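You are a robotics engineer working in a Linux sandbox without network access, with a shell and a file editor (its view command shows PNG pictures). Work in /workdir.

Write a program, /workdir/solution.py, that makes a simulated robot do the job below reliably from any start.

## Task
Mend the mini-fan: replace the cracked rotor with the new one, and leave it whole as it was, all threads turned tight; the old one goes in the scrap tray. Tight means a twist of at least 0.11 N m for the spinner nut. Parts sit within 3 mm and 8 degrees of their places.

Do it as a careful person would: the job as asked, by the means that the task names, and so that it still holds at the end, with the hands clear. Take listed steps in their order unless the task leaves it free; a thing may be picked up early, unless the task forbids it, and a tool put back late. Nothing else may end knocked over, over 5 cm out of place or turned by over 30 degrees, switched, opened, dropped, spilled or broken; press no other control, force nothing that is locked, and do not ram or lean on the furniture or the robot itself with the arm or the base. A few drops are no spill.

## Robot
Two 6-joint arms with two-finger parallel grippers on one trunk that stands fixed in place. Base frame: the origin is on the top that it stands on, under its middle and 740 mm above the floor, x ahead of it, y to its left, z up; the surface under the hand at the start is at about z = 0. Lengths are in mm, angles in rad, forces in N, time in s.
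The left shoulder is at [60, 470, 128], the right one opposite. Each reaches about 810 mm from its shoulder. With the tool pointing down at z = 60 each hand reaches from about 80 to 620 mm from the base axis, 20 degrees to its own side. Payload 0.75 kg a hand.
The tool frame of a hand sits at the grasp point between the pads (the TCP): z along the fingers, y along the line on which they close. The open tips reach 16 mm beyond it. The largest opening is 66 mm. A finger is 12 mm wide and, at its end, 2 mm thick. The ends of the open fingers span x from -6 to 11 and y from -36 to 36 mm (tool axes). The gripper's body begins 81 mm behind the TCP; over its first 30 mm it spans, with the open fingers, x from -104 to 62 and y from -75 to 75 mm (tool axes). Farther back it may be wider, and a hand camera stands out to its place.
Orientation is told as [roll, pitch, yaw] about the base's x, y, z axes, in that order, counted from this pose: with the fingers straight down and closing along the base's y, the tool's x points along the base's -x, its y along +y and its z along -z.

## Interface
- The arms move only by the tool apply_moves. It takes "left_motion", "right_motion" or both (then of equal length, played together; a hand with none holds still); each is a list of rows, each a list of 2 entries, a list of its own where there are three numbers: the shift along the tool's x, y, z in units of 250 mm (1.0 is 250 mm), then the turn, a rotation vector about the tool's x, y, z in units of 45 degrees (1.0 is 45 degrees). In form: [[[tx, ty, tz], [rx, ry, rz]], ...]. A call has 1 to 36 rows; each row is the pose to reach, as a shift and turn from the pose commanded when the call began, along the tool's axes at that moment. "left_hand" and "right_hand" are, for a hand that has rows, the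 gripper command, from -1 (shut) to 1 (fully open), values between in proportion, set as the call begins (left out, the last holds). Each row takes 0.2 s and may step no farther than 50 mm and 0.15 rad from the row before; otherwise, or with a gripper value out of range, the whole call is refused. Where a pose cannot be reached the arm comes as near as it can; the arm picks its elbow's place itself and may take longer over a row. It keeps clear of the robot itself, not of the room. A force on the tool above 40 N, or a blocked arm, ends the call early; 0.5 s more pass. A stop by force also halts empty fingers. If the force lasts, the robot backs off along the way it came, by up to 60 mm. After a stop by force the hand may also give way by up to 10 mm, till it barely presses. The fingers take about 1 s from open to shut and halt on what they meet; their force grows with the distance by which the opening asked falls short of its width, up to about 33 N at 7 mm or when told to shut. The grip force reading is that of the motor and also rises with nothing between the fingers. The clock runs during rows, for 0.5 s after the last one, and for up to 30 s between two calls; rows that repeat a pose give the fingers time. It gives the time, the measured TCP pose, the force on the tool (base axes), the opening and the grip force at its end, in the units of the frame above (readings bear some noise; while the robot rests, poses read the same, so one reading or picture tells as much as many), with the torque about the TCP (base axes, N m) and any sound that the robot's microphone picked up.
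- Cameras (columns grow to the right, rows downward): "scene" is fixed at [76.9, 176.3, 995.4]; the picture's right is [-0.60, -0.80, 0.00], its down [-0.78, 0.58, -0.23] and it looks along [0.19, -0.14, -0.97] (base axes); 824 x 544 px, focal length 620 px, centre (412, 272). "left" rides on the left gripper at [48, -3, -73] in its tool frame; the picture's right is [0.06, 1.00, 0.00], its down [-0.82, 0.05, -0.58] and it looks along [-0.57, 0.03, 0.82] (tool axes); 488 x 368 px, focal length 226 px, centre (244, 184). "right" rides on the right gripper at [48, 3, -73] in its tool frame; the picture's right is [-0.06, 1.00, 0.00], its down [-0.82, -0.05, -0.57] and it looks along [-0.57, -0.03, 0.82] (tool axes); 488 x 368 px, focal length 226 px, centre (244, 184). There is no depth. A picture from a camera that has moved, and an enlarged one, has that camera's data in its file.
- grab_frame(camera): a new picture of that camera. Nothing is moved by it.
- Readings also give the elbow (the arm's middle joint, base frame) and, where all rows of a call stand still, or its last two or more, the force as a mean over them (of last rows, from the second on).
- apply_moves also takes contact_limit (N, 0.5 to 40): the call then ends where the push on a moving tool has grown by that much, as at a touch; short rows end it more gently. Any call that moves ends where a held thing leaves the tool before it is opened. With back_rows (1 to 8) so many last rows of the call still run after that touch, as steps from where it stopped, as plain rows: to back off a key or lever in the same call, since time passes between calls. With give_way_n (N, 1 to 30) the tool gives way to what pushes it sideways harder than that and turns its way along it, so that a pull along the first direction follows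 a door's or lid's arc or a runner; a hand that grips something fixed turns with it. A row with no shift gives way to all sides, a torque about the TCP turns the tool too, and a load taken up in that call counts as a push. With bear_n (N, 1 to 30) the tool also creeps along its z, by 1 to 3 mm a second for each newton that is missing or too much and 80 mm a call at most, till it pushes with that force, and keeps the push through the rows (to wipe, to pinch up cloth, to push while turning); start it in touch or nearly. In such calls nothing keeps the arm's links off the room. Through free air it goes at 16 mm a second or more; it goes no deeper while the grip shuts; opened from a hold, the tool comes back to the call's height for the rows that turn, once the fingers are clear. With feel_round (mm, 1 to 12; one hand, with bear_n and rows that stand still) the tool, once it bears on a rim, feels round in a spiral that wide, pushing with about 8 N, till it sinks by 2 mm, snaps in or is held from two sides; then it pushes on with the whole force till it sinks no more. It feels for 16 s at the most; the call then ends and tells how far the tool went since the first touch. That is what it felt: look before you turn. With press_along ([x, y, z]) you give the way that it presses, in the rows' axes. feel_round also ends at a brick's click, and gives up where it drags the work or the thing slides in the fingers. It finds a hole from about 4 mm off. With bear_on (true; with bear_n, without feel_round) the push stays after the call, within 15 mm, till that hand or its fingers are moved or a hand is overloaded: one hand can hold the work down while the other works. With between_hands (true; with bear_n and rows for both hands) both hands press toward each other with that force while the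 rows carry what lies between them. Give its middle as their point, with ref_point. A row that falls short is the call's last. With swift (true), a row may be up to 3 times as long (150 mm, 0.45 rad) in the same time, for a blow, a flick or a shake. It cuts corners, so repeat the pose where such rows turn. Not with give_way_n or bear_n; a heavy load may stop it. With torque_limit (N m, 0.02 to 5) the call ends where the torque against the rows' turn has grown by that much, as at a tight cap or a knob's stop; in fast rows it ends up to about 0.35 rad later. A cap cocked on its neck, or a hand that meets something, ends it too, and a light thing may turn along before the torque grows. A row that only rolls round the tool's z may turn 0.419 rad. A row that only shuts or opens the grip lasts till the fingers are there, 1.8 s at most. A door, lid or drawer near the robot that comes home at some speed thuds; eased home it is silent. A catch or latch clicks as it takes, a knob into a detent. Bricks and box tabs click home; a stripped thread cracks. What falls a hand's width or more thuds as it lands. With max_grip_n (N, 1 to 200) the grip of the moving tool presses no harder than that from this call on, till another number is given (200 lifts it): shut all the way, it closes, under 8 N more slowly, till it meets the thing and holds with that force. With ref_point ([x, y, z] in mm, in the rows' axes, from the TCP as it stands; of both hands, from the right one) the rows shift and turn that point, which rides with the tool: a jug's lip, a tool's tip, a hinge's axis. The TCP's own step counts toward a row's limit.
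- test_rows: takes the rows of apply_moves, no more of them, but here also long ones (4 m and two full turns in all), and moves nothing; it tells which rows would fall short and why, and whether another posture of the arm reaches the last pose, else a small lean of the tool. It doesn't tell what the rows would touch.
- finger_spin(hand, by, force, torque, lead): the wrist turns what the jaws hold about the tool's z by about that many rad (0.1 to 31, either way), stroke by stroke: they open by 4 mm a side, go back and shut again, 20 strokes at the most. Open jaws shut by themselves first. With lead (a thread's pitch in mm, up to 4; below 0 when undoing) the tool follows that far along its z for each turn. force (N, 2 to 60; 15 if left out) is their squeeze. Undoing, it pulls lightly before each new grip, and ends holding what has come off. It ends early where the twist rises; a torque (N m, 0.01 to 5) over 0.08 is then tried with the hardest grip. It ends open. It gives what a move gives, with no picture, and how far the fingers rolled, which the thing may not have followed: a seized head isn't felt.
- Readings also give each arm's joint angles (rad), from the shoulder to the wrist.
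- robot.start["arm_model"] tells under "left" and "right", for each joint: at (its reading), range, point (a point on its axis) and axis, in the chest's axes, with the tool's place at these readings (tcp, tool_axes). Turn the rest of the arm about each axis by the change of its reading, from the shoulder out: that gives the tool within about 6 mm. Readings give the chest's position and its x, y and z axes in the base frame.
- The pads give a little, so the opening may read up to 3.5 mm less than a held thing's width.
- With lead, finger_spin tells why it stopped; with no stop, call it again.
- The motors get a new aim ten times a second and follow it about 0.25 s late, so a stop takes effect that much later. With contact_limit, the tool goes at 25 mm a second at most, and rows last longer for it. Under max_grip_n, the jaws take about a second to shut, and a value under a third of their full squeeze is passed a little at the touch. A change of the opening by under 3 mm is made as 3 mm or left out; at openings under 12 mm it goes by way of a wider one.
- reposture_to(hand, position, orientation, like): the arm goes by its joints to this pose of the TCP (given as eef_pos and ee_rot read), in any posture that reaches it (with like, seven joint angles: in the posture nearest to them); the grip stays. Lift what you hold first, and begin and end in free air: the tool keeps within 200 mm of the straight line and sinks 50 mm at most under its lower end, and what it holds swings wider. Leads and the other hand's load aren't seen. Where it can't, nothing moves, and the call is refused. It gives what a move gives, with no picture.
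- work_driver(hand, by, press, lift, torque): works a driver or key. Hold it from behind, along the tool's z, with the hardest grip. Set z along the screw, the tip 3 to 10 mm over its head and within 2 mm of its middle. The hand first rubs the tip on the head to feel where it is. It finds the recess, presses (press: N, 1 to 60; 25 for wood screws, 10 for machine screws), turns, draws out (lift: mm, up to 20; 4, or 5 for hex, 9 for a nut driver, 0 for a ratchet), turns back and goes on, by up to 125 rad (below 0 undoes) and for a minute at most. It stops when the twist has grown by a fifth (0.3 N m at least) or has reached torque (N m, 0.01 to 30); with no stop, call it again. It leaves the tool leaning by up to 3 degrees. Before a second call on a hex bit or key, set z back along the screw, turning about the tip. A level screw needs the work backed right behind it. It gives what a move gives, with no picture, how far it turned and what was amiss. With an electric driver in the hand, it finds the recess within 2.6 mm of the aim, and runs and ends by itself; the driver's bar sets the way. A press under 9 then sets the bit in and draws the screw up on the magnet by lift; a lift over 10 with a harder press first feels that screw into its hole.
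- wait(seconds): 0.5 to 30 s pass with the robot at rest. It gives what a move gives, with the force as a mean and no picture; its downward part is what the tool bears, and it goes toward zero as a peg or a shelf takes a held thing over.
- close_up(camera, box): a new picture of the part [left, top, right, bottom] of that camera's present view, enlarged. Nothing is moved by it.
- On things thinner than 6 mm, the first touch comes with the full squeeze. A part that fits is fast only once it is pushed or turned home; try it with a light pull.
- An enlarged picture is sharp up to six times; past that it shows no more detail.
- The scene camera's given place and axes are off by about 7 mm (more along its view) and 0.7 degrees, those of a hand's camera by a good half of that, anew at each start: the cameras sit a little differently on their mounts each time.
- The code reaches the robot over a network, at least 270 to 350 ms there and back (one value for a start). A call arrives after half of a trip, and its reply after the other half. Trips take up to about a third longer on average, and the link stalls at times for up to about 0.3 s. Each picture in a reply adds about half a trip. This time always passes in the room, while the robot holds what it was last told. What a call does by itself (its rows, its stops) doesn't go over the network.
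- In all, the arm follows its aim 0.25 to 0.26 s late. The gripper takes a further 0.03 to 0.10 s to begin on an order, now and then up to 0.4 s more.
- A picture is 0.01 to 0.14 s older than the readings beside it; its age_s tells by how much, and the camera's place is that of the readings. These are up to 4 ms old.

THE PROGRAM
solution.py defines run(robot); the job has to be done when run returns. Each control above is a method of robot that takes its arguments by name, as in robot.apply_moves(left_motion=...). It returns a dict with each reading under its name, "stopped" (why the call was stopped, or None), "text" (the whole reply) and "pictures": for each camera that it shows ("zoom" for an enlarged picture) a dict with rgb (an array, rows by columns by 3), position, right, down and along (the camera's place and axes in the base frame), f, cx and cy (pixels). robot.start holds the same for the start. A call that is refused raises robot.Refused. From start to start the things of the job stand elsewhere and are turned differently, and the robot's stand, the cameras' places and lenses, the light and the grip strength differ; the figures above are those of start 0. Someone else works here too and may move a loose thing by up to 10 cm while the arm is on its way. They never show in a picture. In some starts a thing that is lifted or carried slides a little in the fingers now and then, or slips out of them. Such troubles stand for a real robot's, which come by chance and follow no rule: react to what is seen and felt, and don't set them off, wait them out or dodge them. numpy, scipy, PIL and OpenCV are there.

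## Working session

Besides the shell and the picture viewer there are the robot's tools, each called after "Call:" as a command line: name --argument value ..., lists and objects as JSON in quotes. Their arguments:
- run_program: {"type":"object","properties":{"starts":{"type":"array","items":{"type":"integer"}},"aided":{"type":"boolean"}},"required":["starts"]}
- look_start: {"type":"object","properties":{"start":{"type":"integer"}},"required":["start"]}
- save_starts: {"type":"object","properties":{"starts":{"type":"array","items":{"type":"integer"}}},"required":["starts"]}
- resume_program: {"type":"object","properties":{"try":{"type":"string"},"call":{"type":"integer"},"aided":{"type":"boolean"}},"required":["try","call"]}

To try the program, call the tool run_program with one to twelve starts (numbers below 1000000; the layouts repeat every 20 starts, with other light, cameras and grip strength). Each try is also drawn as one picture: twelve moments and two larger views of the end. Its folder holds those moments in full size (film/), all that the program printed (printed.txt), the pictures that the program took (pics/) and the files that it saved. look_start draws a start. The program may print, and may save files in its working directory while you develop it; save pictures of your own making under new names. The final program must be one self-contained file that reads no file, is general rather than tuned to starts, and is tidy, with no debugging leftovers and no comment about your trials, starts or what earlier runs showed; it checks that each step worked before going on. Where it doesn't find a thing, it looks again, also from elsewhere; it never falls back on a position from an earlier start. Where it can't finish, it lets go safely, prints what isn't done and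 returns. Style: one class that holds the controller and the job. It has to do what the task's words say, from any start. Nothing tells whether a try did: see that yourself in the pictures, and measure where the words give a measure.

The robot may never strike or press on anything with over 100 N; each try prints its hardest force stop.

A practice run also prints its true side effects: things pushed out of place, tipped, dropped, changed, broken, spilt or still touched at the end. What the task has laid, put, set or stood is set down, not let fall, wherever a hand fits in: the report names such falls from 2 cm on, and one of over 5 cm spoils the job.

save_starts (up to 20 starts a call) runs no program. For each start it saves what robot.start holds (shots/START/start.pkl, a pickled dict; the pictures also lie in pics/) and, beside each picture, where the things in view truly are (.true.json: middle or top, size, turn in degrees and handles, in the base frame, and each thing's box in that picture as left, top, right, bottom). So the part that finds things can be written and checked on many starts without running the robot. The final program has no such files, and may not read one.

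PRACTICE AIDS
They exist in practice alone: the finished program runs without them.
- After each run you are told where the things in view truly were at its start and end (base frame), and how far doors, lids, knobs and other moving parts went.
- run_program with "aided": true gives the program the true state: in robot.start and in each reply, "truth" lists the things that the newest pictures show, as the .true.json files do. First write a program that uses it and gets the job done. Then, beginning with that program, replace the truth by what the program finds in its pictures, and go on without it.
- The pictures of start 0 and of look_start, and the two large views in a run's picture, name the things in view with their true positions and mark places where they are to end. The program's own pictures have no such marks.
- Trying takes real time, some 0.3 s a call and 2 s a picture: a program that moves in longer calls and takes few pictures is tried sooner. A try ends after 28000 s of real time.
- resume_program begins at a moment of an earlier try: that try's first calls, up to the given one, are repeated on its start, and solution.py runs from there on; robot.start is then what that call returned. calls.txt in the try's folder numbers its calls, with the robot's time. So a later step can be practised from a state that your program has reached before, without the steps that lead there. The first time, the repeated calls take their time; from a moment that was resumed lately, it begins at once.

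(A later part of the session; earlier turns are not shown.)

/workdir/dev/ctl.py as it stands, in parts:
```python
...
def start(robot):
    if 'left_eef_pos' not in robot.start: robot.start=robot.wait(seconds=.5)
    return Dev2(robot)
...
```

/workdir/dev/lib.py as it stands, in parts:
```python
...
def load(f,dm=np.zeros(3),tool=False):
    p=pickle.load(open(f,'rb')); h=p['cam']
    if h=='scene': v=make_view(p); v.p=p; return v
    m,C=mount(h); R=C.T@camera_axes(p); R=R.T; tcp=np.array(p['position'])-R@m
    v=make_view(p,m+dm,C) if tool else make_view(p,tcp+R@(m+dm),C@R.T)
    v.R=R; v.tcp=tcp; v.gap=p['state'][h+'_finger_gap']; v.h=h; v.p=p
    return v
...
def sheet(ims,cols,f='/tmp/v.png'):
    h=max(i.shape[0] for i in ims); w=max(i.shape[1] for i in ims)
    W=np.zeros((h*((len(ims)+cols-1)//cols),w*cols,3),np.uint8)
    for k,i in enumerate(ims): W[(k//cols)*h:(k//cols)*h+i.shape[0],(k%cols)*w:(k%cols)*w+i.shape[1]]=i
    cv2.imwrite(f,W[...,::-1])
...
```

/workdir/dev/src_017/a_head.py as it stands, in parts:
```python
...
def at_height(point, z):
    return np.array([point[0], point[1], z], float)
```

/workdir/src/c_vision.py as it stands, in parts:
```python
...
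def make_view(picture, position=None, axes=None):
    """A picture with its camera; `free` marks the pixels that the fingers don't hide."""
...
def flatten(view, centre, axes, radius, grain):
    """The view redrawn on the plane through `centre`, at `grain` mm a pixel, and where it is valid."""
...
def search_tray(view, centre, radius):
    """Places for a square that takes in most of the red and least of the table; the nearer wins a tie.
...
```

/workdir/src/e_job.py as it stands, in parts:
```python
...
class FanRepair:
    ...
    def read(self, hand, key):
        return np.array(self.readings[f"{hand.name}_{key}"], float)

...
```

```bash
cd /workdir && cat dev/wrap.py dev/build.py dev/lib.py dev/s.sh dev/l.sh dev/ed.py; ls; ls runs 2>/dev/null | tail
```

```text
# ================= development wrapper =================
import pickle, base64, sys, traceback, time
np.set_printoptions(precision=1, suppress=True, linewidth=250)
_S = Bag(n=0, fits=[], view=None, log=[], pics=0, job=None)
_fit, _make_view, _Fan = fit, make_view, FanRepair

def _who(k=2):
    f = sys._getframe(k); names = []
    while f and len(names) < 3:
        n = f.f_code.co_name
        if n not in ('call', 'send', 'run', '_dev', 'look', 'attempt', '<listcomp>') and not n.startswith('_'): names.append(n)
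        if n == 'run': break
        f = f.f_back
    return '<'.join(names)

def make_view(picture, *a):
    v = _make_view(picture, *a); v.n = _S.n; v.raw = picture['rgb']; _S.views[_S.n] = v; return v
_S.views = {}

def fit(views, model, pos, axes, spread, lean):
    F = _fit(views, model, pos, axes, spread, lean); v = views[0]
    name = next((k for k, m in globals().items() if m is model), 'fingers')
    tool = f' tool={v.tool_axes.T @ (F.pos - v.tool)} lean={np.degrees((v.tool_axes.T @ F.axis)[:2])}' if hasattr(v, 'tool') else ''
    print(f'     fit#{v.n} {name} s={F.score:.2f}/{F.count} pos={F.pos} d={F.pos - pos} ax={np.degrees(F.axis[:2])}{tool}')
    _S.fits.append(dict(n=v.n, name=name, pos=F.pos, axis=F.axis, score=F.score, prior=(np.array(pos), axes, spread, lean)))
    return F

def _truth(r):
    t = r.get('truth'); t = t['things'] if isinstance(t, dict) else t
    return {x['name']: x for x in t or [] if 'centre' in x}

class FanRepair(_Fan):
    def call(self, control, **k):
        _S.n += 1
        r = _Fan.call(self, control, **k)
        _S.log.append((_S.n, control, k, {a: b for a, b in r.items() if a != 'pictures'}))
        if control in ('grab_frame', 'close_up'):
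            T = _truth(r)
            if T and TRUTH: print('     truth', ' '.join(f"{n.split()[-1] if 'rotor' not in n else n[:3]}{x['centre']}y{x['yaw']:.0f}t{x['tilt']}".replace('.0', '').replace(' ', '') for n, x in T.items() if n.split()[-1] in ('rotor', 'nut', 'collar', 'guard', 'mini-fan')))
            return r
        h = 'left' if 'left_motion' in k or k.get('hand') == 'left' else 'right' if control != 'wait' else self.worker.name
        std = ('stops so far', 't', 'text', 'pictures', 'truth', 'chest position', 'chest axes', 'stopped')
        extra = {a: b for a, b in r.items() if a not in std and not a.startswith(('left_', 'right_')) and not a.startswith('stopped in') and 'joints allow' not in a}
        opt = {a: b for a, b in k.items() if not a.endswith('_motion') and not a.endswith('_hand')}
        f = sys._getframe(2); d = f" e={np.array(r[h + '_eef_pos']) - f.f_locals['pos']}" if f.f_code.co_name == 'move' else ''
        print(f"{_S.n:3d} {h[0]} {_who(1)} p={np.array(r[h + '_eef_pos'])}{d} q6={r[h + '_joint angles'][6]:.2f} F={np.array(r[h + '_ft_force'])} Mz={r[h + '_moment'][2]} gap={r[h + '_finger_gap']}", opt or '', (r['stopped'] or '')[:110], str(extra)[:260] if extra else '')
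        return r

    def _state(self):
        return pickle.dumps(dict(n=_S.n, start=self._start, vars={a: b for a, b in vars(self).items() if a not in ('robot', '_start')}))

def _dev(robot):
    if STATE:
        st = pickle.loads(base64.b64decode(STATE)); job = FanRepair.__new__(FanRepair); vars(job).update(st['vars'])
        robot.start = dict(st['start']); job.robot = robot; _S.n = st['n']
        robot.start['pictures'] = {c: dict(p, rgb=np.zeros(p['rgb'] + (3,), np.uint8)) for c, p in st['start']['pictures'].items()}
        job._start = st['start']
        job.guard.model, job.guard.coarse, job.nut.model, job.nut.coarse, job.collar.model, job.collar.coarse = GUARD, GUARD_COARSE, NUT, NUT, COLLAR, COLLAR
        job.old.model = job.old.coarse = job.new.model = job.new.coarse = HUB
        for p in job.parts: vars(p).setdefault("over", 0.0)
    else:
        job = FanRepair(robot)
        job._start = dict(pictures={c: dict(p, rgb=p['rgb'].shape[:2]) for c, p in robot.start['pictures'].items()})
    all_steps = job.steps(); names = [s.__name__ for s in all_steps]
    chosen = all_steps[names.index(FIRST) if FIRST in names else len(names) if FIRST else 0:names.index(LAST) + 1 if LAST else None]
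    def wrap(step):
        seen = []
        def _go():
            print(f'==== {step.__name__} from call {_S.n} t={job.readings["t"]}')
            if not seen: open(f'state_{step.__name__}.pkl', 'wb').write(job._state())
            seen.append(1)
            try: return step()
            except RuntimeError as e: print('!!!! ', e, '@', ' '.join(f'{f.name}:{f.lineno}' for f in traceback.extract_tb(e.__traceback__)[1:])); raise
        _go.__name__ = step.__name__; _go.__doc__ = step.__doc__
        return _go
    FanRepair.steps = lambda self: [wrap(s) for s in chosen]
    try:
        job.run()
        open('state_end.pkl', 'wb').write(job._state())
        if 'extra' in globals(): extra(job)
    except Exception: traceback.print_exc(file=sys.stdout)
    finally:
        V = {n: dict({a: b for a, b in vars(v).items() if a not in ('rgb', 'whole', 'raw', 'free')}, raw=cv2.imencode('.png', v.raw)[1], free=cv2.imencode('.png', v.free)[1]) for n, v in _S.views.items()}
        pickle.dump(dict(views=V, fits=_S.fits, log=_S.log), open('dbg.pkl', 'wb'))
        print('calls', _S.n, 't', job.readings['t'])

def run(robot): _dev(robot)
"""build.py final | build.py [--resume RUN STATE] [--first S] [--last S] [--extra FILE] [--truth]"""
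import sys,glob,base64,pickle,argparse
src=''.join(open(f).read() for f in sorted(glob.glob('/workdir/src/*.py')))
if sys.argv[1:]==['final']: open('/workdir/solution.py','w').write(src); sys.exit()
ap=argparse.ArgumentParser(); ap.add_argument('--resume',nargs=2); ap.add_argument('--first'); ap.add_argument('--last'); ap.add_argument('--extra'); ap.add_argument('--truth',action='store_true'); a=ap.parse_args()
st=None
if a.resume:
    raw=open(glob.glob(f'/workdir/runs/{a.resume[0]}*/state_{a.resume[1]}.pkl')[0],'rb').read(); st=base64.b64encode(raw).decode(); print('resume at call',pickle.loads(raw)['n'])
    a.first=a.first or a.resume[1]
t=src+open('/workdir/dev/wrap.py').read()+(open(a.extra).read() if a.extra else '')+f'\nFIRST={a.first!r}; LAST={a.last!r}; TRUTH={a.truth}\nSTATE={st!r}\n'
open('/workdir/solution.py','w').write(t); compile(t,'s','exec')
import pickle,glob,sys,json
for _f in('a_head','b_models','c_vision'): exec(compile(open(f'/workdir/src/{_f}.py').read(),_f,'exec'))
np.set_printoptions(precision=2,suppress=True,linewidth=200)
def mount(h):
    s=SIDE[h]; return np.array([47.7,-2.8*s,-73.35]),Rotation.from_matrix([[.06*s,.998,0],[-.817,.049*s,-.575],[-.574,.0345*s,.818]]).as_matrix()
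def load(f,dm=np.zeros(3),tool=False):
    p=pickle.load(open(f,'rb')); h=p['cam']
    if h=='scene': v=make_view(p); v.p=p; return v
    m,C=mount(h); R=C.T@camera_axes(p); R=R.T; tcp=np.array(p['position'])-R@m
    v=make_view(p,m+dm,C) if tool else make_view(p,tcp+R@(m+dm),C@R.T)
    v.R=R; v.tcp=tcp; v.gap=p['state'][h+'_finger_gap']; v.h=h; v.p=p
    return v
def truth(v,name):
    t=v.p['truth']; t=t['things'] if isinstance(t,dict) else t
    for x in t:
        if x['name']==name and 'centre' in x: return x
def runs(pat): return sorted(glob.glob('/workdir/runs/'+pat),key=lambda x:(x.split('/')[-1][:3],int(x.split('start')[-1])))
def draw(v,model=None,pos=None,axes=None,k=1.0,text=''):
    g=min(2.2,235/np.percentile(v.rgb,99.5))
    im=cv2.resize(np.clip(v.rgb*g,0,255).astype(np.uint8),None,fx=k,fy=k,interpolation=cv2.INTER_CUBIC)
    fr=cv2.resize(v.free,im.shape[1::-1]); cv2.drawContours(im,cv2.findContours(fr,cv2.RETR_LIST,cv2.CHAIN_APPROX_SIMPLE)[0],-1,(0,200,255),1)
    if model is not None:
        if np.ndim(axes)==1: axes=swing(UP,axes)
        e=find_edges(v,model,pos,axes,1)
        if e:
            ok=((np.abs(e.offset)<1.1)&(e.weight>0)).any(1)
            for (u,x),o in zip((e.pixels+0.5)*k,ok): cv2.circle(im,(int(u),int(x)),1,(0,255,0) if o else (255,0,255),-1)
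    cv2.putText(im,text,(4,14),0,0.5,(255,255,0),1)
    return im
def sheet(ims,cols,f='/tmp/v.png'):
    h=max(i.shape[0] for i in ims); w=max(i.shape[1] for i in ims)
    W=np.zeros((h*((len(ims)+cols-1)//cols),w*cols,3),np.uint8)
    for k,i in enumerate(ims): W[(k//cols)*h:(k//cols)*h+i.shape[0],(k%cols)*w:(k%cols)*w+i.shape[1]]=i
    cv2.imwrite(f,W[...,::-1])
import functools,os
@functools.lru_cache(None)
def shift(d,h):
    f=f'{d}/p_{h}_f66.pkl'
    if not os.path.exists(f): f=f'/workdir/runs/014_start3/p_col0z.pkl' if h=='left' else '/workdir/runs/007_start3/p_side_h0.pkl'
    v=load(f,tool=True); F=fit([v],finger_outline(v.gap),np.zeros(3),np.eye(3),6,0.003); return -F.pos
def L(d,tag,tool=False):
    if not d.startswith('/'): d='/workdir/runs/'+d
    f=f'{d}/p_{tag}.pkl'; h=pickle.load(open(f,'rb'))['cam']
    if h=='scene': return load(f)
    v=load(f,shift(d,h),tool)
    for b in finger_blocks(v.gap): hide(v,b if tool else v.tcp+b@v.R.T)
    return v
def heat(items,rs,zs):
    """items: (view,pos,axis). returns maps [near,far,all] x [edge,wire]"""
    a=np.linspace(0,2*np.pi,120,endpoint=False); n=np.c_[np.cos(a),np.sin(a),0*a]
    H=np.zeros((3,2,len(zs),len(rs))); C=np.zeros((3,len(zs),len(rs)))
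    for v,pos,axis in items:
        R=swing(UP,axis); N=n@R.T; lum=v.rgb.mean()+15
        for iz,z in enumerate(zs):
            P=pos+z*axis+rs[:,None,None]*N[None]; uv=project(v,P); t=unit(project(v,P+.1*np.cross(axis,N))-uv); ac=np.stack([t[...,1],-t[...,0]],-1)
            ok=sample(v.free,uv)>0; f=np.sum(N*unit(v.position-P),-1)
            g=np.sqrt(((sample(v.rgb,uv+ac*.7)-sample(v.rgb,uv-ac*.7))**2).mean(-1))/lum
            w=max(1,round(.9*v.f/np.linalg.norm(pos-v.position)+.5)); wr=(2*sample(v.rgb,uv)-sample(v.rgb,uv+ac*w)-sample(v.rgb,uv-ac*w)).mean(-1)/lum
            for k,m in enumerate((ok&(f>.05),ok&(f<-.05),ok)):
                H[k,0,iz]+=(np.tanh(g/.15)*m).sum(1); H[k,1,iz]+=(np.tanh(wr/.3)*m).sum(1); C[k,iz]+=m.sum(1)
    return H/(C[:,None]+1)
def showheat(H,rs,zs,f='/tmp/v.png',which=((0,0),(1,0),(2,0),(2,1))):
    import matplotlib; matplotlib.use('Agg'); import matplotlib.pyplot as plt
    fig,ax=plt.subplots(2,2,figsize=(17,9))
    for a,(k,j) in zip(ax.ravel(),which):
        a.imshow(H[k,j],origin='lower',extent=[rs[0],rs[-1],zs[0],zs[-1]],aspect='auto',cmap='turbo'); a.set_title(['near','far','all'][k]+' '+['edge','wire'][j]); a.minorticks_on()
    plt.tight_layout(); plt.savefig(f,dpi=90)
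def showheat(H,rs,zs,f='/tmp/v.png',which=((0,0),(1,0),(2,0),(2,1))):
    ims=[]
    for k,j in which:
        a=H[k,j][::-1]; a=(np.clip(a/a.max(),0,1)*255).astype(np.uint8); W,Ht=800,400
        im=cv2.applyColorMap(cv2.resize(a,(W,Ht),interpolation=cv2.INTER_LINEAR),cv2.COLORMAP_TURBO)[...,::-1].copy()
        for r in rs:
            if abs(r/5-round(r/5))<1e-6: x=int((r-rs[0]+.5*(rs[1]-rs[0]))/(rs[-1]-rs[0]+rs[1]-rs[0])*W); cv2.line(im,(x,Ht-8),(x,Ht),(255,255,255)); cv2.putText(im,f'{r:.0f}',(x-8,Ht-10),0,.4,(255,255,255))
        for z in zs:
            if abs(z/5-round(z/5))<1e-6: y=Ht-int((z-zs[0]+.5*(zs[1]-zs[0]))/(zs[-1]-zs[0]+zs[1]-zs[0])*Ht); cv2.line(im,(0,y),(8,y),(255,255,255)); cv2.putText(im,f'{z:.0f}',(10,y+4),0,.4,(255,255,255))
        cv2.putText(im,['near','far','all'][k]+' '+['edge','wire'][j],(60,14),0,.5,(255,255,255)); ims.append(im)
    sheet(ims,2,f)
def build(spec): return outline(*[ring(*s) for s in spec])
def bundle(groups,spec,fixed,reaches=(3,2,1.5,1,.7,.5,.5),prior=3.):
    """groups: list of [views,pos,axis]; fixed: set of (ring index,0/1)"""
    spec=[list(s) for s in spec]; K=len(spec); s0=np.array([s[:2] for s in spec],float).ravel()
    for reach in reaches:
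        M=build(spec); own=np.concatenate([np.full(len(ring(*s)['side']),i) for i,s in enumerate(spec)])
        A=[];Y=[];W=[];O=[]; n=2*K+5*len(groups)
        for gi,(V,pos,axis,*_) in enumerate(groups):
            R=swing(UP,axis)
            for v in V:
                e=find_edges(v,M,pos,R,reach)
                if not e: continue
                J=np.zeros((len(e.index),n)); J[:,2*K+5*gi:2*K+5*gi+3]=e.slope[:,:3]; J[:,2*K+5*gi+3:2*K+5*gi+5]=e.slope[:,3:]@R[:,:2]
                i=np.arange(len(e.index)); J[i,2*own[e.index]]=np.sum(e.slope[:,:3]*(M['normal'][e.index]@R.T),1); J[i,2*own[e.index]+1]=e.slope[:,:3]@axis
                A.append(J);Y.append(e.offset);W.append(e.weight);O.append(own[e.index])
        A,Y,W,O=np.vstack(A),np.vstack(Y),np.vstack(W),np.concatenate(O); x=np.zeros(n)
        pr=np.r_[np.full(2*K,1/prior**2),np.full(n-2*K,1e-3)]
        for a,b in fixed: pr[2*a+b]=1e8
        cur=np.r_[np.array([s[:2] for s in spec]).ravel()-s0,np.zeros(n-2*K)]
        for tol in np.geomspace(max(2,reach*3),1.5,12):
            m=Y-(A@x)[:,None]; t=W/(1+(m/tol*2)**2)**2; k=t.argmax(1); i=np.arange(len(k)); t=t[i,k]; y=np.where(W[i,k]>0,Y[i,k],0)
            H=A.T@(A*t[:,None])+np.diag(pr); x=np.linalg.solve(H,A.T@(t*y)-pr*cur)
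        for j,s in enumerate(spec): s[0]+=x[2*j]; s[1]+=x[2*j+1]
        for gi,g in enumerate(groups):
            d=x[2*K+5*gi:][:5]; R=swing(UP,g[2]); g[1]=g[1]+d[:3]; g[2]=turn(R[:,:2]@d[3:])@g[2]
    sd=np.sqrt(np.diag(np.linalg.inv(H)))
    for j,s in enumerate(spec): print(f'ring({s[0]:.2f}, {s[1]:.2f}, {s[2:]})  sd {sd[2*j]:.2f} {sd[2*j+1]:.2f} inl {((np.abs(m[i,k])<1.1)&(t>0))[O==j].mean():.2f} n {(O==j).sum()}')
    return spec
def dbg(run):
    d=(glob.glob(f'/workdir/runs/{run}') or sorted(glob.glob(f'/workdir/runs/{run}*')))[0] if not run.startswith('/') else run
    D=pickle.load(open(d+'/dbg.pkl','rb')); V={}
    for n,v in D['views'].items():
        b=Bag(**v); b.raw=cv2.imdecode(v['raw'],-1); b.free=cv2.imdecode(v['free'],-1); b.rgb=cv2.GaussianBlur(b.raw.astype(np.float32),(0,0),.9); V[n]=b
    return Bag(views=V,fits=D['fits'],log=D['log'],dir=d)
#!/bin/bash
# s.sh runprefix : steps and troubles of each start
for d in /workdir/runs/$1*; do echo "## $(basename $d): $(grep -E '^====' $d/printed.txt | sed -E 's/==== ([a-z_]+) from call ([0-9]+) t=([0-9]+).*/\1@\2/' | tr '\n' ' ')"
grep -E '^!!!!|Traceback|^Not done|^The fan|Error|left the tool|feel_round|^(recover|clear_hands|set_down_all):' $d/printed.txt | sed -E 's/; the commanded.*//' | cut -c1-${2:-200}; done
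#!/bin/bash
# l.sh run lo hi [things-regex] : log lines between calls
d=$(ls -d /workdir/runs/$1 | tail -1)
python3 - "$d" "$2" "$3" "${4:-nut|mini-fan}" <<'P'
import sys,re
d,lo,hi,pat=sys.argv[1],int(sys.argv[2]),int(sys.argv[3]),sys.argv[4]
n=0;last=''
for l in open(d+'/printed.txt'):
    l=l.rstrip(); m=re.match(r'\s*(\d+) [lr] ',l) or re.match(r'\s*fit#(\d+)',l)
    if m: n=int(m.group(1))
    if not lo<=n<=hi: continue
    if l.startswith('     truth'):
        l='     T '+' '.join(w for w in l.split()[1:] if re.match(pat,w))
        if l==last: continue
        last=l
    l=re.sub(r'the force on the tool changed by as much as was asked.*','touch',l); l=re.sub(r'; the commanded pose.*?one','',l); l=re.sub(r' \((left|right) hand\)','',l); l=re.sub(r' +',' ',l)
    print(l[:230])
P
class Ed:
    def __init__(s,f): s.p='/workdir/src/'+f; s.s=open(s.p).read()
    def rep(s,a,b):
        assert s.s.count(a)==1,(a,s.s.count(a)); s.s=s.s.replace(a,b); s.save()
    def between(s,a,b,new):
        assert s.s.count(a)==1,(a,s.s.count(a)); i=s.s.index(a); j=s.s.index(b,i+1) if b else len(s.s); s.s=s.s[:i]+new+s.s[j:]; s.save()
    def save(s): open(s.p,'w').write(s.s)
dev
pics
runs
shots
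solution.py
src
start0
024_start0
025_start0
026_start0
027_start0
028_start0
029_start0
030_start1
030_start16
030_start18
030_start4
```

```bash
cd /workdir && ls shots/7 shots/7/pics 2>/dev/null; cat > /tmp/t7.py <<'E'
exec(open('/workdir/dev/lib.py').read())
ims=[]
for s in range(20):
    st=pickle.load(open(f'/workdir/shots/{s}/start.pkl','rb'))
    tj=glob.glob(f'/workdir/shots/{s}/**/*scene*.true.json',recursive=True)
    T=json.load(open(tj[0])); T=T['things'] if isinstance(T,dict) else T
    tr=[x for x in T if 'tray' in x['name']]
    out=[]
    for c in ('scene','right'):
        v=make_view(st['pictures'][c])
        r=search_tray(v,np.array([330,0,28.]),580)
        out.append((c,[(round(a,2),b[:2].round()) for a,b in r[:1]]))
    print(s,tr[0].get('centre') if tr else None,out)
    if s==7: ims=[st['pictures']['scene']['rgb'],st['pictures']['right']['rgb']]
sheet(ims,2)
E
python3 /tmp/t7.py
```

```text
shots/7:
pics
start.pkl

shots/7/pics:
000_left.json
000_left.png
000_left.true.json
000_right.json
000_right.png
000_right.true.json
000_scene.json
000_scene.png
000_scene.true.json
0 None [('scene', [(0.68, array([ 346., -174.]))]), ('right', [(0.8, array([ 344., -182.]))])]
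1 None [('scene', [(0.35, array([ 354., -222.]))]), ('right', [(0.89, array([ 348., -206.]))])]
2 None [('scene', [(0.8, array([ 338., -226.]))]), ('right', [(0.86, array([ 358., -242.]))])]
3 None [('scene', [(0.52, array([ 338., -230.]))]), ('right', [(0.92, array([ 352., -222.]))])]
4 None [('scene', [(0.4, array([ 354., -274.]))]), ('right', [(0.88, array([ 346., -262.]))])]
5 None [('scene', [(0.83, array([ 308., -224.]))]), ('right', [(0.91, array([ 322., -222.]))])]
6 None [('scene', [(0.88, array([ 300., -284.]))]), ('right', [(0.76, array([ 292., -282.]))])]
7 None [('scene', []), ('right', [])]
8 None [('scene', [(0.67, array([ 344., -224.]))]), ('right', [(0.96, array([ 352., -234.]))])]
9 None [('scene', [(0.98, array([ 290., -270.]))]), ('right', [(0.75, array([ 298., -272.]))])]
10 None [('scene', [(0.71, array([ 348., -214.]))]), ('right', [(0.91, array([ 362., -238.]))])]
11 None [('scene', [(0.82, array([ 346., -282.]))]), ('right', [(0.91, array([ 368., -272.]))])]
12 None [('scene', [(0.54, array([ 352., -218.]))]), ('right', [(0.81, array([ 364., -202.]))])]
13 None [('scene', [(0.9, array([ 342., -222.]))]), ('right', [(0.86, array([ 330., -210.]))])]
14 None [('scene', [(0.55, array([ 344., -218.]))]), ('right', [(0.85, array([ 324., -230.]))])]
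15 None [('scene', [(0.39, array([ 376., -226.]))]), ('right', [(0.86, array([ 344., -218.]))])]
16 None [('scene', [(0.29, array([ 372., -336.]))]), ('right', [(0.8, array([ 354., -316.]))])]
17 None [('scene', [(0.51, array([ 340., -226.]))]), ('right', [(0.9, array([ 364., -220.]))])]
18 None [('scene', [(0.29, array([ 352., -106.]))]), ('right', [(0.79, array([ 366., -130.]))])]
19 None [('scene', [(0.51, array([ 356., -236.]))]), ('right', [(0.8, array([ 340., -208.]))])]
```

View /tmp/v.png

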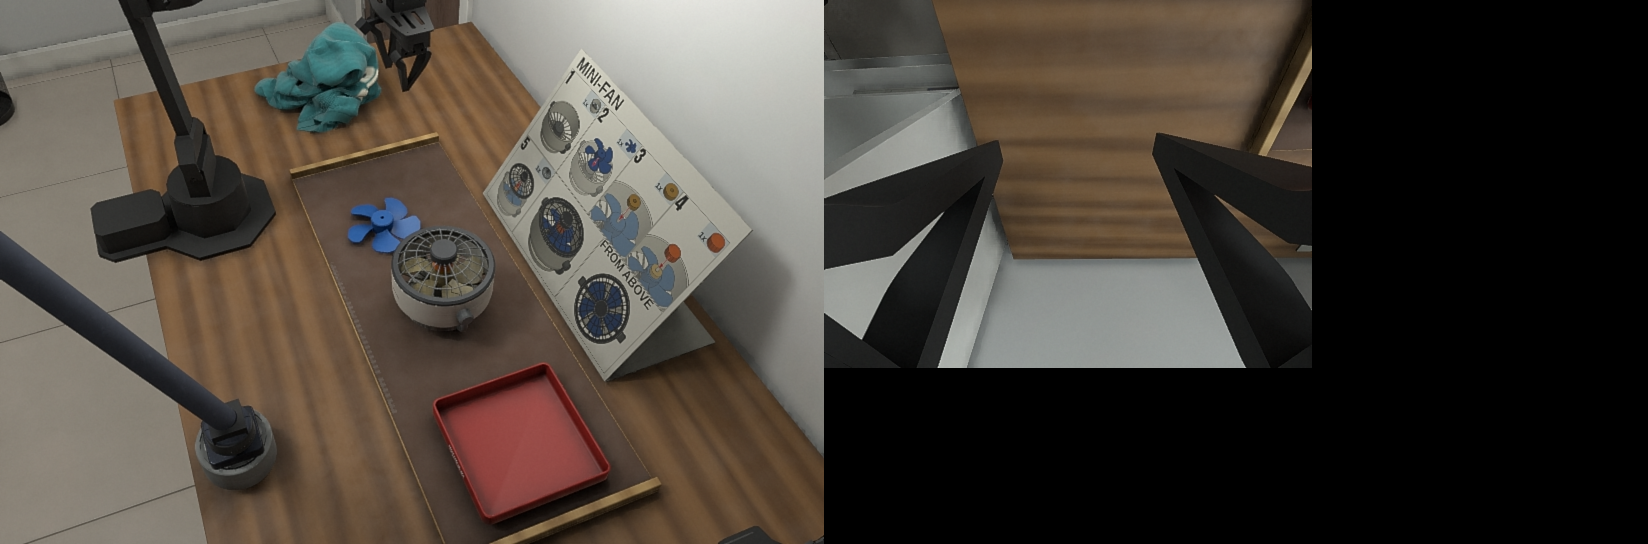

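```bash
cd /workdir && cat > /tmp/t7.py <<'E'
exec(open('/workdir/dev/lib.py').read())
ims=[]
for s in range(20):
    st=pickle.load(open(f'/workdir/shots/{s}/start.pkl','rb'))
    for c in ('scene','right'):
        T=json.load(open(f'/workdir/shots/{s}/pics/000_{c}.true.json')); T=T['things'] if isinstance(T,dict) else T
        tr=[x for x in T if 'tray' in x['name']]
        if not tr: continue
        if s==0: print(tr)
        p=np.array(tr[0].get('centre') or tr[0].get('top') or tr[0].get('middle'),float)
        v=make_view(st['pictures'][c])
        rgb,valid=flatten(v,at_height(p,14),np.eye(3),70,2)
        hsv=cv2.cvtColor(rgb/255,cv2.COLOR_RGB2HSV)[valid>0]
        red=np.abs((hsv[:,0]-358+180)%360-180)<15
        red&=hsv[:,1]>.2
        if red.sum()>50: print(s,c,p,red.mean().round(2),'h',np.percentile((hsv[red,0]+180)%360-180,[5,50,95]),'s',np.percentile(hsv[red,1],[5,50,95]),'v',np.percentile(hsv[red,2],[5,50,95]))
        rgb,valid=flatten(v,at_height(p+[0,130,0],8),np.eye(3),20,2)
        hsv=cv2.cvtColor(rgb/255,cv2.COLOR_RGB2HSV)[valid>0]
        if len(hsv): print('      board',np.median(hsv,0))
E
python3 /tmp/t7.py
```

```text
[{'name': 'scrap tray', 'top': [355.0, -175.0, 12.0], 'size': [174.0, 174.0], 'yaw': -90.0}, {'name': 'scrap tray', 'centre': [355.0, -175.0, 22.0], 'size': [180.0, 180.0, 28.0], 'yaw': -90.0, 'tilt': 0, 'foot_top_z': [8.0, 36.0], 'box': [412, 128, 559, 231]}]
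0 scene [ 355. -175.   12.] 0.83 h [3.16 3.45 4.85] s [0.54 0.72 0.74] v [0.29 0.55 0.59]
      board [20.04  0.37  0.35]
[{'name': 'scrap tray', 'top': [355.0, -175.0, 12.0], 'size': [174.0, 174.0], 'yaw': -90.0}, {'name': 'scrap tray', 'centre': [355.0, -175.0, 22.0], 'size': [180.0, 180.0, 28.0], 'yaw': -90.0, 'tilt': 0, 'foot_top_z': [8.0, 36.0], 'box': [11, 0, 228, 156]}]
0 right [ 355. -175.   12.] 1.0 h [1.3  1.84 2.34] s [0.65 0.68 0.7 ] v [0.43 0.53 0.56]
      board [20.86  0.25  0.34]
1 scene [ 355. -225.   12.] 0.65 h [2.31 2.6  5.33] s [0.4  0.58 0.59] v [0.27 0.7  0.74]
      board [45.02  0.03  0.27]
1 right [ 355. -225.   12.] 1.0 h [2.75 3.25 3.7 ] s [0.66 0.69 0.75] v [0.5  0.68 0.71]
      board [23.38  0.28  0.43]
2 scene [ 355. -225.   12.] 0.91 h [2.11 2.75 3.46] s [0.54 0.69 0.71] v [0.42 0.64 0.67]
      board [20.87  0.31  0.42]
2 right [ 355. -225.   12.] 0.98 h [1.02 1.54 2.06] s [0.62 0.66 0.68] v [0.42 0.63 0.66]
      board [18.81  0.26  0.42]
3 scene [ 355. -225.   12.] 0.56 h [2.9  3.55 5.65] s [0.46 0.7  0.73] v [0.28 0.54 0.57]
      board [21.43  0.36  0.34]
3 right [ 355. -225.   12.] 1.0 h [3.27 3.75 4.27] s [0.71 0.73 0.75] v [0.51 0.59 0.62]
      board [19.92  0.4   0.37]
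4 scene [ 355. -275.   12.] 0.38 h [2.7  3.04 6.31] s [0.41 0.64 0.67] v [0.29 0.56 0.61]
      board [24.33  0.23  0.31]
4 right [ 355. -275.   12.] 0.99 h [2.21 2.9  3.64] s [0.63 0.71 0.73] v [0.49 0.63 0.67]
      board [18.21  0.34  0.4 ]
5 scene [ 305. -225.   12.] 1.0 h [0.29 0.87 1.39] s [0.62 0.64 0.67] v [0.54 0.65 0.68]
      board [14.34  0.24  0.41]
5 right [ 305. -225.   12.] 1.0 h [1.74 2.01 2.34] s [0.7  0.72 0.73] v [0.42 0.62 0.65]
      board [14.77  0.34  0.39]
6 scene [ 305. -275.   12.] 0.97 h [2.92 3.29 3.71] s [0.69 0.71 0.73] v [0.47 0.63 0.65]
      board [19.66  0.37  0.38]
6 right [ 305. -275.   12.] 1.0 h [2.64 3.01 3.35] s [0.67 0.69 0.71] v [0.42 0.57 0.59]
      board [21.33  0.32  0.35]
7 scene [ 355. -125.   12.] 1.0 h [2.9  3.28 3.65] s [0.5  0.53 0.58] v [0.41 0.58 0.6 ]
      board [23.18  0.32  0.33]
8 scene [ 355. -225.   12.] 0.78 h [2.88 3.37 4.78] s [0.52 0.7  0.73] v [0.35 0.63 0.66]
      board [20.08  0.36  0.4 ]
8 right [ 355. -225.   12.] 1.0 h [1.35 2.02 2.65] s [0.67 0.69 0.71] v [0.56 0.64 0.66]
      board [17.05  0.3   0.42]
9 scene [ 305. -275.   12.] 1.0 h [0.93 1.49 1.95] s [0.68 0.7  0.73] v [0.41 0.57 0.59]
      board [84.98  0.07  0.32]
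9 right [ 305. -275.   12.] 1.0 h [1.34 2.21 3.09] s [0.67 0.7  0.72] v [0.47 0.55 0.57]
      board [18.51  0.3   0.33]
10 scene [ 355. -225.   12.] 0.91 h [-1.29 -0.03  0.57] s [0.52 0.61 0.65] v [0.52 0.64 0.67]
      board [15.22  0.18  0.41]
10 right [ 355. -225.   12.] 1.0 h [0.46 0.92 1.32] s [0.62 0.65 0.66] v [0.52 0.69 0.72]
      board [16.74  0.22  0.43]
11 scene [ 355. -275.   12.] 0.94 h [0.07 1.31 2.33] s [0.59 0.66 0.69] v [0.37 0.51 0.53]
      board [18.02  0.24  0.31]
11 right [ 355. -275.   12.] 1.0 h [1.96 2.27 2.63] s [0.66 0.69 0.71] v [0.38 0.54 0.57]
      board [19.02  0.29  0.33]
12 scene [ 355. -225.   12.] 0.73 h [0.96 1.84 2.28] s [0.39 0.66 0.68] v [0.32 0.58 0.61]
      board [19.68  0.25  0.38]
12 right [ 355. -225.   12.] 0.93 h [3.11 3.48 3.9 ] s [0.63 0.69 0.71] v [0.51 0.74 0.78]
      board [22.35  0.31  0.48]
13 scene [ 355. -225.   12.] 0.97 h [2.17 2.62 3.  ] s [0.64 0.67 0.7 ] v [0.58 0.69 0.73]
      board [20.34  0.3   0.45]
13 right [ 355. -225.   12.] 1.0 h [1.22 1.94 2.56] s [0.62 0.67 0.76] v [0.42 0.6  0.63]
      board [19.04  0.27  0.38]
14 scene [ 355. -225.   12.] 0.62 h [4.34 4.66 7.39] s [0.55 0.72 0.74] v [0.37 0.62 0.64]
      board [24.04  0.37  0.39]
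14 right [ 355. -225.   12.] 0.87 h [3.97 4.62 5.42] s [0.68 0.73 0.81] v [0.38 0.57 0.59]
      board [24.06  0.39  0.36]
15 scene [ 355. -225.   12.] 0.71 h [0.28 1.16 2.19] s [0.43 0.65 0.66] v [0.36 0.7  0.74]
      board [15.44  0.25  0.45]
15 right [ 355. -225.   12.] 1.0 h [0.78 1.32 1.64] s [0.61 0.66 0.67] v [0.55 0.68 0.71]
      board [17.03  0.25  0.45]
16 scene [ 355. -325.   12.] 0.52 h [-0.64  1.32  2.09] s [0.35 0.66 0.68] v [0.26 0.5  0.59]
      board [17.56  0.25  0.31]
16 right [ 355. -325.   12.] 0.91 h [1.47 1.86 2.29] s [0.57 0.66 0.68] v [0.52 0.63 0.65]
      board [19.96  0.24  0.37]
17 scene [ 355. -225.   12.] 0.59 h [3.41 3.77 7.51] s [0.42 0.7  0.72] v [0.3  0.66 0.68]
      board [21.95  0.36  0.43]
17 right [ 355. -225.   12.] 0.99 h [3.59 3.82 4.09] s [0.69 0.71 0.72] v [0.56 0.73 0.75]
      board [22.2   0.34  0.46]
18 scene [ 355. -125.   12.] 0.28 h [1.71 2.45 3.88] s [0.34 0.69 0.7 ] v [0.22 0.56 0.58]
      board [30.24  0.04  0.23]
18 right [ 355. -125.   12.] 0.9 h [2.16 2.84 3.6 ] s [0.65 0.68 0.7 ] v [0.43 0.67 0.71]
      board [21.98  0.28  0.42]
19 scene [ 355. -225.   12.] 0.5 h [3.69 4.05 6.51] s [0.52 0.67 0.73] v [0.3  0.54 0.56]
      board [22.61  0.37  0.33]
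19 right [ 355. -225.   12.] 0.99 h [3.73 4.41 5.16] s [0.69 0.73 0.76] v [0.42 0.6  0.64]
      board [24.43  0.36  0.39]
```

```bash
cd /workdir && cat > /tmp/st.py <<'E'
import pickle,glob,re,collections
C=collections.Counter(); H=collections.Counter()
for f in glob.glob('runs/*/dbg.pkl'):
    D=pickle.load(open(f,'rb'))
    for n,c,k,r in D['log']:
        if r.get('stopped'): C[re.sub(r'[-\d.]+','#',r['stopped'])]+=1
        for a in r:
            if not a.startswith(('left_','right_')): H[re.sub(r'[-\d.]+','#',a)+(': '+str(r[a]) if a=='heard' else '')]+=1
for k,v in C.most_common(): print(v,k)
print()
for k,v in H.most_common(): print(v,k)
E
python3 /tmp/st.py; dev/s.sh 030
```

```text
20 stopped in row # (left hand): the force on the tool changed by as much as was asked; the commanded pose now lies on the row's line, as far along as the tool got
5 stopped in row # (left hand): the held thing left the tool; the commanded pose is now the measured one
5 stopped in row # (left hand): the torque grew by the amount asked; the commanded pose is now the measured one
5 stopped in row # (right hand): the force on the tool changed by as much as was asked; the commanded pose now lies on the row's line, as far along as the tool got
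1 stopped in row # (left hand): it sank and bears again, or is held from two sides; the commanded pose is now the measured one

2076 stopped
2076 text
2076 truth
1725 t
1725 chest position
1725 chest axes
1016 left joints allow a turn about the tool's z of
703 right joints allow a turn about the tool's z of
503 right hand out of reach, approached as far as the arm can
210 taken
141 # times; it has an f, cx and cy of its own
31 stopped in row # (left hand)
5 heard: pop
5 stopped in row # (right hand)
4 heard: snap
2 the left tool went since the first touch
## 030_start1: survey@0 pass_new_rotor@12 steady_fan@12 remove_guard@19 remove_nut@38 remove_collar@105 remove_collar@118 remove_old_rotor@133 fit_new_rotor@152 fit_collar@174 fit_nut@198 tighten_nut@265 fit_guard@282 clear_hands@310 scrap_old_rotor@316 scrap_old_rotor@328 scrap_old_rotor@333 scrap_old_rotor@338 
!!!!  the fingers didn't close on the collar @ remove_collar:1005 lift_off:1000 grasp:760 shut_on:754
215 l enter_shaft<fit_nut p=[354.6  40.2 119.6] q6=0.95 F=[ 1.2 -3.3  7. ] Mz=0.01 gap=28.3 {'bear_n': 8, 'feel_round': 4} stopped in row 2 (left hand): it sank and bears again, or is held from two si
!!!!  the scrap tray isn't in sight @ scrap_old_rotor:1036
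!!!!  the scrap tray isn't in sight @ scrap_old_rotor:1036
!!!!  the scrap tray isn't in sight @ scrap_old_rotor:1036
!!!!  the scrap tray isn't in sight @ scrap_old_rotor:1036
Not done: scrap old rotor, clear hands
## 030_start16: survey@0 pass_new_rotor@13 steady_fan@32 remove_guard@42 remove_nut@61 remove_nut@163 remove_nut@257 remove_nut@324 
!!!!  the nut left the fingers @ remove_nut:980 stroke:908 wind_to:897 roll:537 send:447
!!!!  the nut left the fingers @ remove_nut:980 stroke:908 wind_to:897 roll:537 send:447
!!!!  the nut left the fingers @ remove_nut:980 stroke:908 wind_to:897 roll:537 send:447
390 r roll<wind_to<stroke p=[394.2 -87.2 121.9] q6=3.05 F=[-1.6 -0.2  0.9] Mz=-0.02 gap=26.4  stopped in row 2 (left hand): the held thing left the tool
!!!!  the nut isn't on the shaft @ remove_nut:978 face_nut:915 measure_on_fan:879
recover: apply_moves was refused: row 1 steps farther than a row can; nothing moved
clear_hands: apply_moves was refused: row 1 steps farther than a row can; nothing moved
Not done: remove nut, remove collar, remove old rotor, fit new rotor, fit collar, fit nut, tighten nut, fit guard, clear hands, scrap old rotor, clear hands
## 030_start18: survey@0 pass_new_rotor@12 steady_fan@12 remove_guard@20 remove_nut@37 remove_nut@99 remove_collar@111 remove_old_rotor@127 fit_new_rotor@143 fit_collar@172 fit_nut@195 tighten_nut@253 fit_guard@269 clear_hands@294 scrap_old_rotor@299 clear_hands@318 
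 95 l move<reach<travel p=[234.5 251.7  55.4] e=[-0.2 -0.3 -2.6] q6=0.80 F=[0.2 0.  1.5] Mz=-0.01 gap=0.0  stopped in row 6 (left hand): the held thing left the tool
!!!!  the nut left the fingers @ remove_nut:994 park:818 touch_down:805 travel:521 reach:489 move:471 send:447
The fan is mended, and the cracked rotor lies in the scrap tray.
## 030_start4: survey@0 pass_new_rotor@12 steady_fan@33 remove_guard@46 remove_nut@69 remove_nut@141 remove_nut@220 remove_nut@302 
!!!!  the nut left the fingers @ remove_nut:980 stroke:908 wind_to:897 roll:537 send:447
!!!!  the nut left the fingers @ remove_nut:980 stroke:908 wind_to:897 roll:537 send:447
282 r roll<wind_to<stroke p=[392.8 -44.6 114.4] q6=3.06 F=[-1.4 -0.6  0.1] Mz=0.02 gap=0.0  stopped in row 2 (left hand): the held thing left the tool
!!!!  the nut left the fingers @ remove_nut:980 stroke:908 wind_to:897 roll:537 send:447
!!!!  the nut left the fingers @ remove_nut:980 stroke:908 wind_to:897 roll:537 send:447
Not done: remove nut, remove collar, remove old rotor, fit new rotor, fit collar, fit nut, tighten nut, fit guard, clear hands, scrap old rotor, clear hands
```

```bash
cd /workdir && cat > /tmp/st.py <<'E'
import pickle,glob,re,collections
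for f in sorted(glob.glob('runs/*/dbg.pkl')):
    D=pickle.load(open(f,'rb'))
    L=[(n,[ (a,b) for a,b in r.items() if 'out of reach' in a]) for n,c,k,r in D['log'] if any('out of reach' in a for a in r)]
    if L: print(f,len(L),L[:2])
D=pickle.load(open('runs/030_start18/dbg.pkl','rb'))
print([r for n,c,k,r in D['log'] if n==95][0]['text'])
E
python3 /tmp/st.py; dev/l.sh 030_start16 385 400
```

```text
runs/030_start16/dbg.pkl 281 [(72, [('right hand out of reach, approached as far as the arm can', 'row 7 (row 7: joint 6 at its end (1 is at the shoulder); short by 1.0 mm and 0.105 rad)')]), (73, [('right hand out of reach, approached as far as the arm can', 'row 2 (row 2: joint 6 at its end (1 is at the shoulder); short by 0.0 mm and 0.192 rad)')])]
runs/030_start4/dbg.pkl 222 [(82, [('right hand out of reach, approached as far as the arm can', 'row 7 (row 7: joint 6 at its end (1 is at the shoulder); short by 1.0 mm and 0.175 rad)')]), (83, [('right hand out of reach, approached as far as the arm can', 'row 2 (row 2: joint 6 at its end (1 is at the shoulder); short by 1.0 mm and 0.192 rad)')])]
t: 184.3
left_eef_pos: [234.5, 251.7, 55.4]
left_ee_rot: [-0.026, 0.063, -0.005]
left_ft_force: [0.2, 0.0, 1.5]
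left_moment: [0.1, 0.05, -0.01]
left_finger_gap: 0.0
left_grasp_force: 22.6
left_joint angles: [0.85, -0.061, 0.0, 2.26, 0.08, 0.965, 0.799]
left_elbow: [87.0, 438.9, 431.1]
right_eef_pos: [344.6, 52.3, 71.5]
right_ee_rot: [-0.002, -1.002, 1.576]
right_ft_force: [-0.5, -2.5, 0.4]
right_moment: [0.11, 0.01, 0.06]
right_finger_gap: 21.4
right_grasp_force: 32.9
right_joint angles: [0.894, 0.557, 0.0, 1.625, 1.443, 0.564, -1.836]
right_elbow: [191.0, -307.0, 351.0]
left joints allow a turn about the tool's z of: [3.84, -2.269]
chest position: [-0.2, -0.2, 128.0]
chest axes: [[1.0, 0.0, 0.0], [0.0, 1.0, 0.0], [0.0, 0.0, 1.0]]
stopped in row 6 (left hand): the held thing left the tool; the commanded pose is now the measured one
385 r roll<wind_to<wind_back p=[383.4 -76.2 117.9] q6=3.05 F=[-7.5 11.2 4.9] Mz=0.1 gap=41.2 {'right hand out of reach, approached as far as the arm can': 'row 2 (row 2: joint 6 at its end (1 is at the shoulder); short by 1.0 mm a
386 r roll<wind_to<stroke p=[380.3 -73.3 119.1] q6=3.05 F=[-8.7 13.2 7.6] Mz=0.22 gap=29.4 {'right hand out of reach, approached as far as the arm can': 'row 2 (row 2: joint 6 at its end (1 is at the shoulder); short by 1.0 mm and
387 r roll<wind_to<wind_back p=[384.5 -77.2 117.9] q6=3.05 F=[-5.5 11.5 7.4] Mz=0.13 gap=41.5 {'right hand out of reach, approached as far as the arm can': 'row 2 (row 2: joint 6 at its end (1 is at the shoulder); short by 1.0 mm 
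388 r roll<wind_to<stroke p=[380.8 -73.9 119.1] q6=3.05 F=[-10.3 11.1 6.3] Mz=0.19 gap=29.1 {'right hand out of reach, approached as far as the arm can': 'row 2 (row 2: joint 6 at its end (1 is at the shoulder); short by 1.0 mm an
389 r roll<wind_to<wind_back p=[385. -78.5 118.5] q6=3.05 F=[-7.3 11.4 6.7] Mz=0.14 gap=41.2 {'right hand out of reach, approached as far as the arm can': 'row 2 (row 2: joint 6 at its end (1 is at the shoulder); short by 1.0 mm a
390 r roll<wind_to<stroke p=[394.2 -87.2 121.9] q6=3.05 F=[-1.6 -0.2 0.9] Mz=-0.02 gap=26.4 stopped in row 2: the held thing left the tool {'right hand out of reach, approached as far as the arm can': 'row 2 (row 2: joint 6 at its
391 r roll<wind_to<face_nut p=[394.1 -87.7 121.5] q6=3.05 F=[-2.4 -1.4 -3.3] Mz=0.0 gap=42.2 {'right hand out of reach, approached as far as the arm can': 'row 2 (row 2: joint 6 at its end (1 is at the shoulder); short by 1.0 mm a
 T nut[398,-74,112]y73t9 mini-fan[390,-73,65]y-64t9
 fit#392 RIM s=0.59/88 pos=[375.8 -67.4 101.2] d=[ 2.3 -6. 6. ] ax=[-1.4 1.6] tool=[ 1.9 -21.2 24.7] lean=[ 1.9 -12.1]
 fit#393 NUT s=0.00/0 pos=[375.3 -66.8 119. ] d=[0. 0. 0.] ax=[0. 0.] tool=[ 2.4 -24.7 8.2] lean=[ 1.9 -12.1]
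 fit#393 NUT s=0.00/0 pos=[372.2 -53.4 119. ] d=[0. 0. 0.] ax=[0. 0.] tool=[ 10.2 -35.8 10.8] lean=[ 1.9 -12.1]
 fit#393 NUT s=0.00/0 pos=[369.6 -57.5 119. ] d=[0. 0. 0.] ax=[0. 0.] tool=[ 5.4 -34.9 10.5] lean=[ 1.9 -12.1]
!!!! the nut isn't on the shaft @ remove_nut:978 face_nut:915 measure_on_fan:879
remove_nut: the nut isn't on the shaft
recover: apply_moves was refused: row 1 steps farther than a row can; nothing moved
clear_hands: apply_moves was refused: row 1 steps farther than a row can; nothing moved
Not done: remove nut, remove collar, remove old rotor, fit new rotor, fit collar, fit nut, tighten nut, fit guard, clear hands, scrap old rotor, clear hands
calls 395 t 608.4
```

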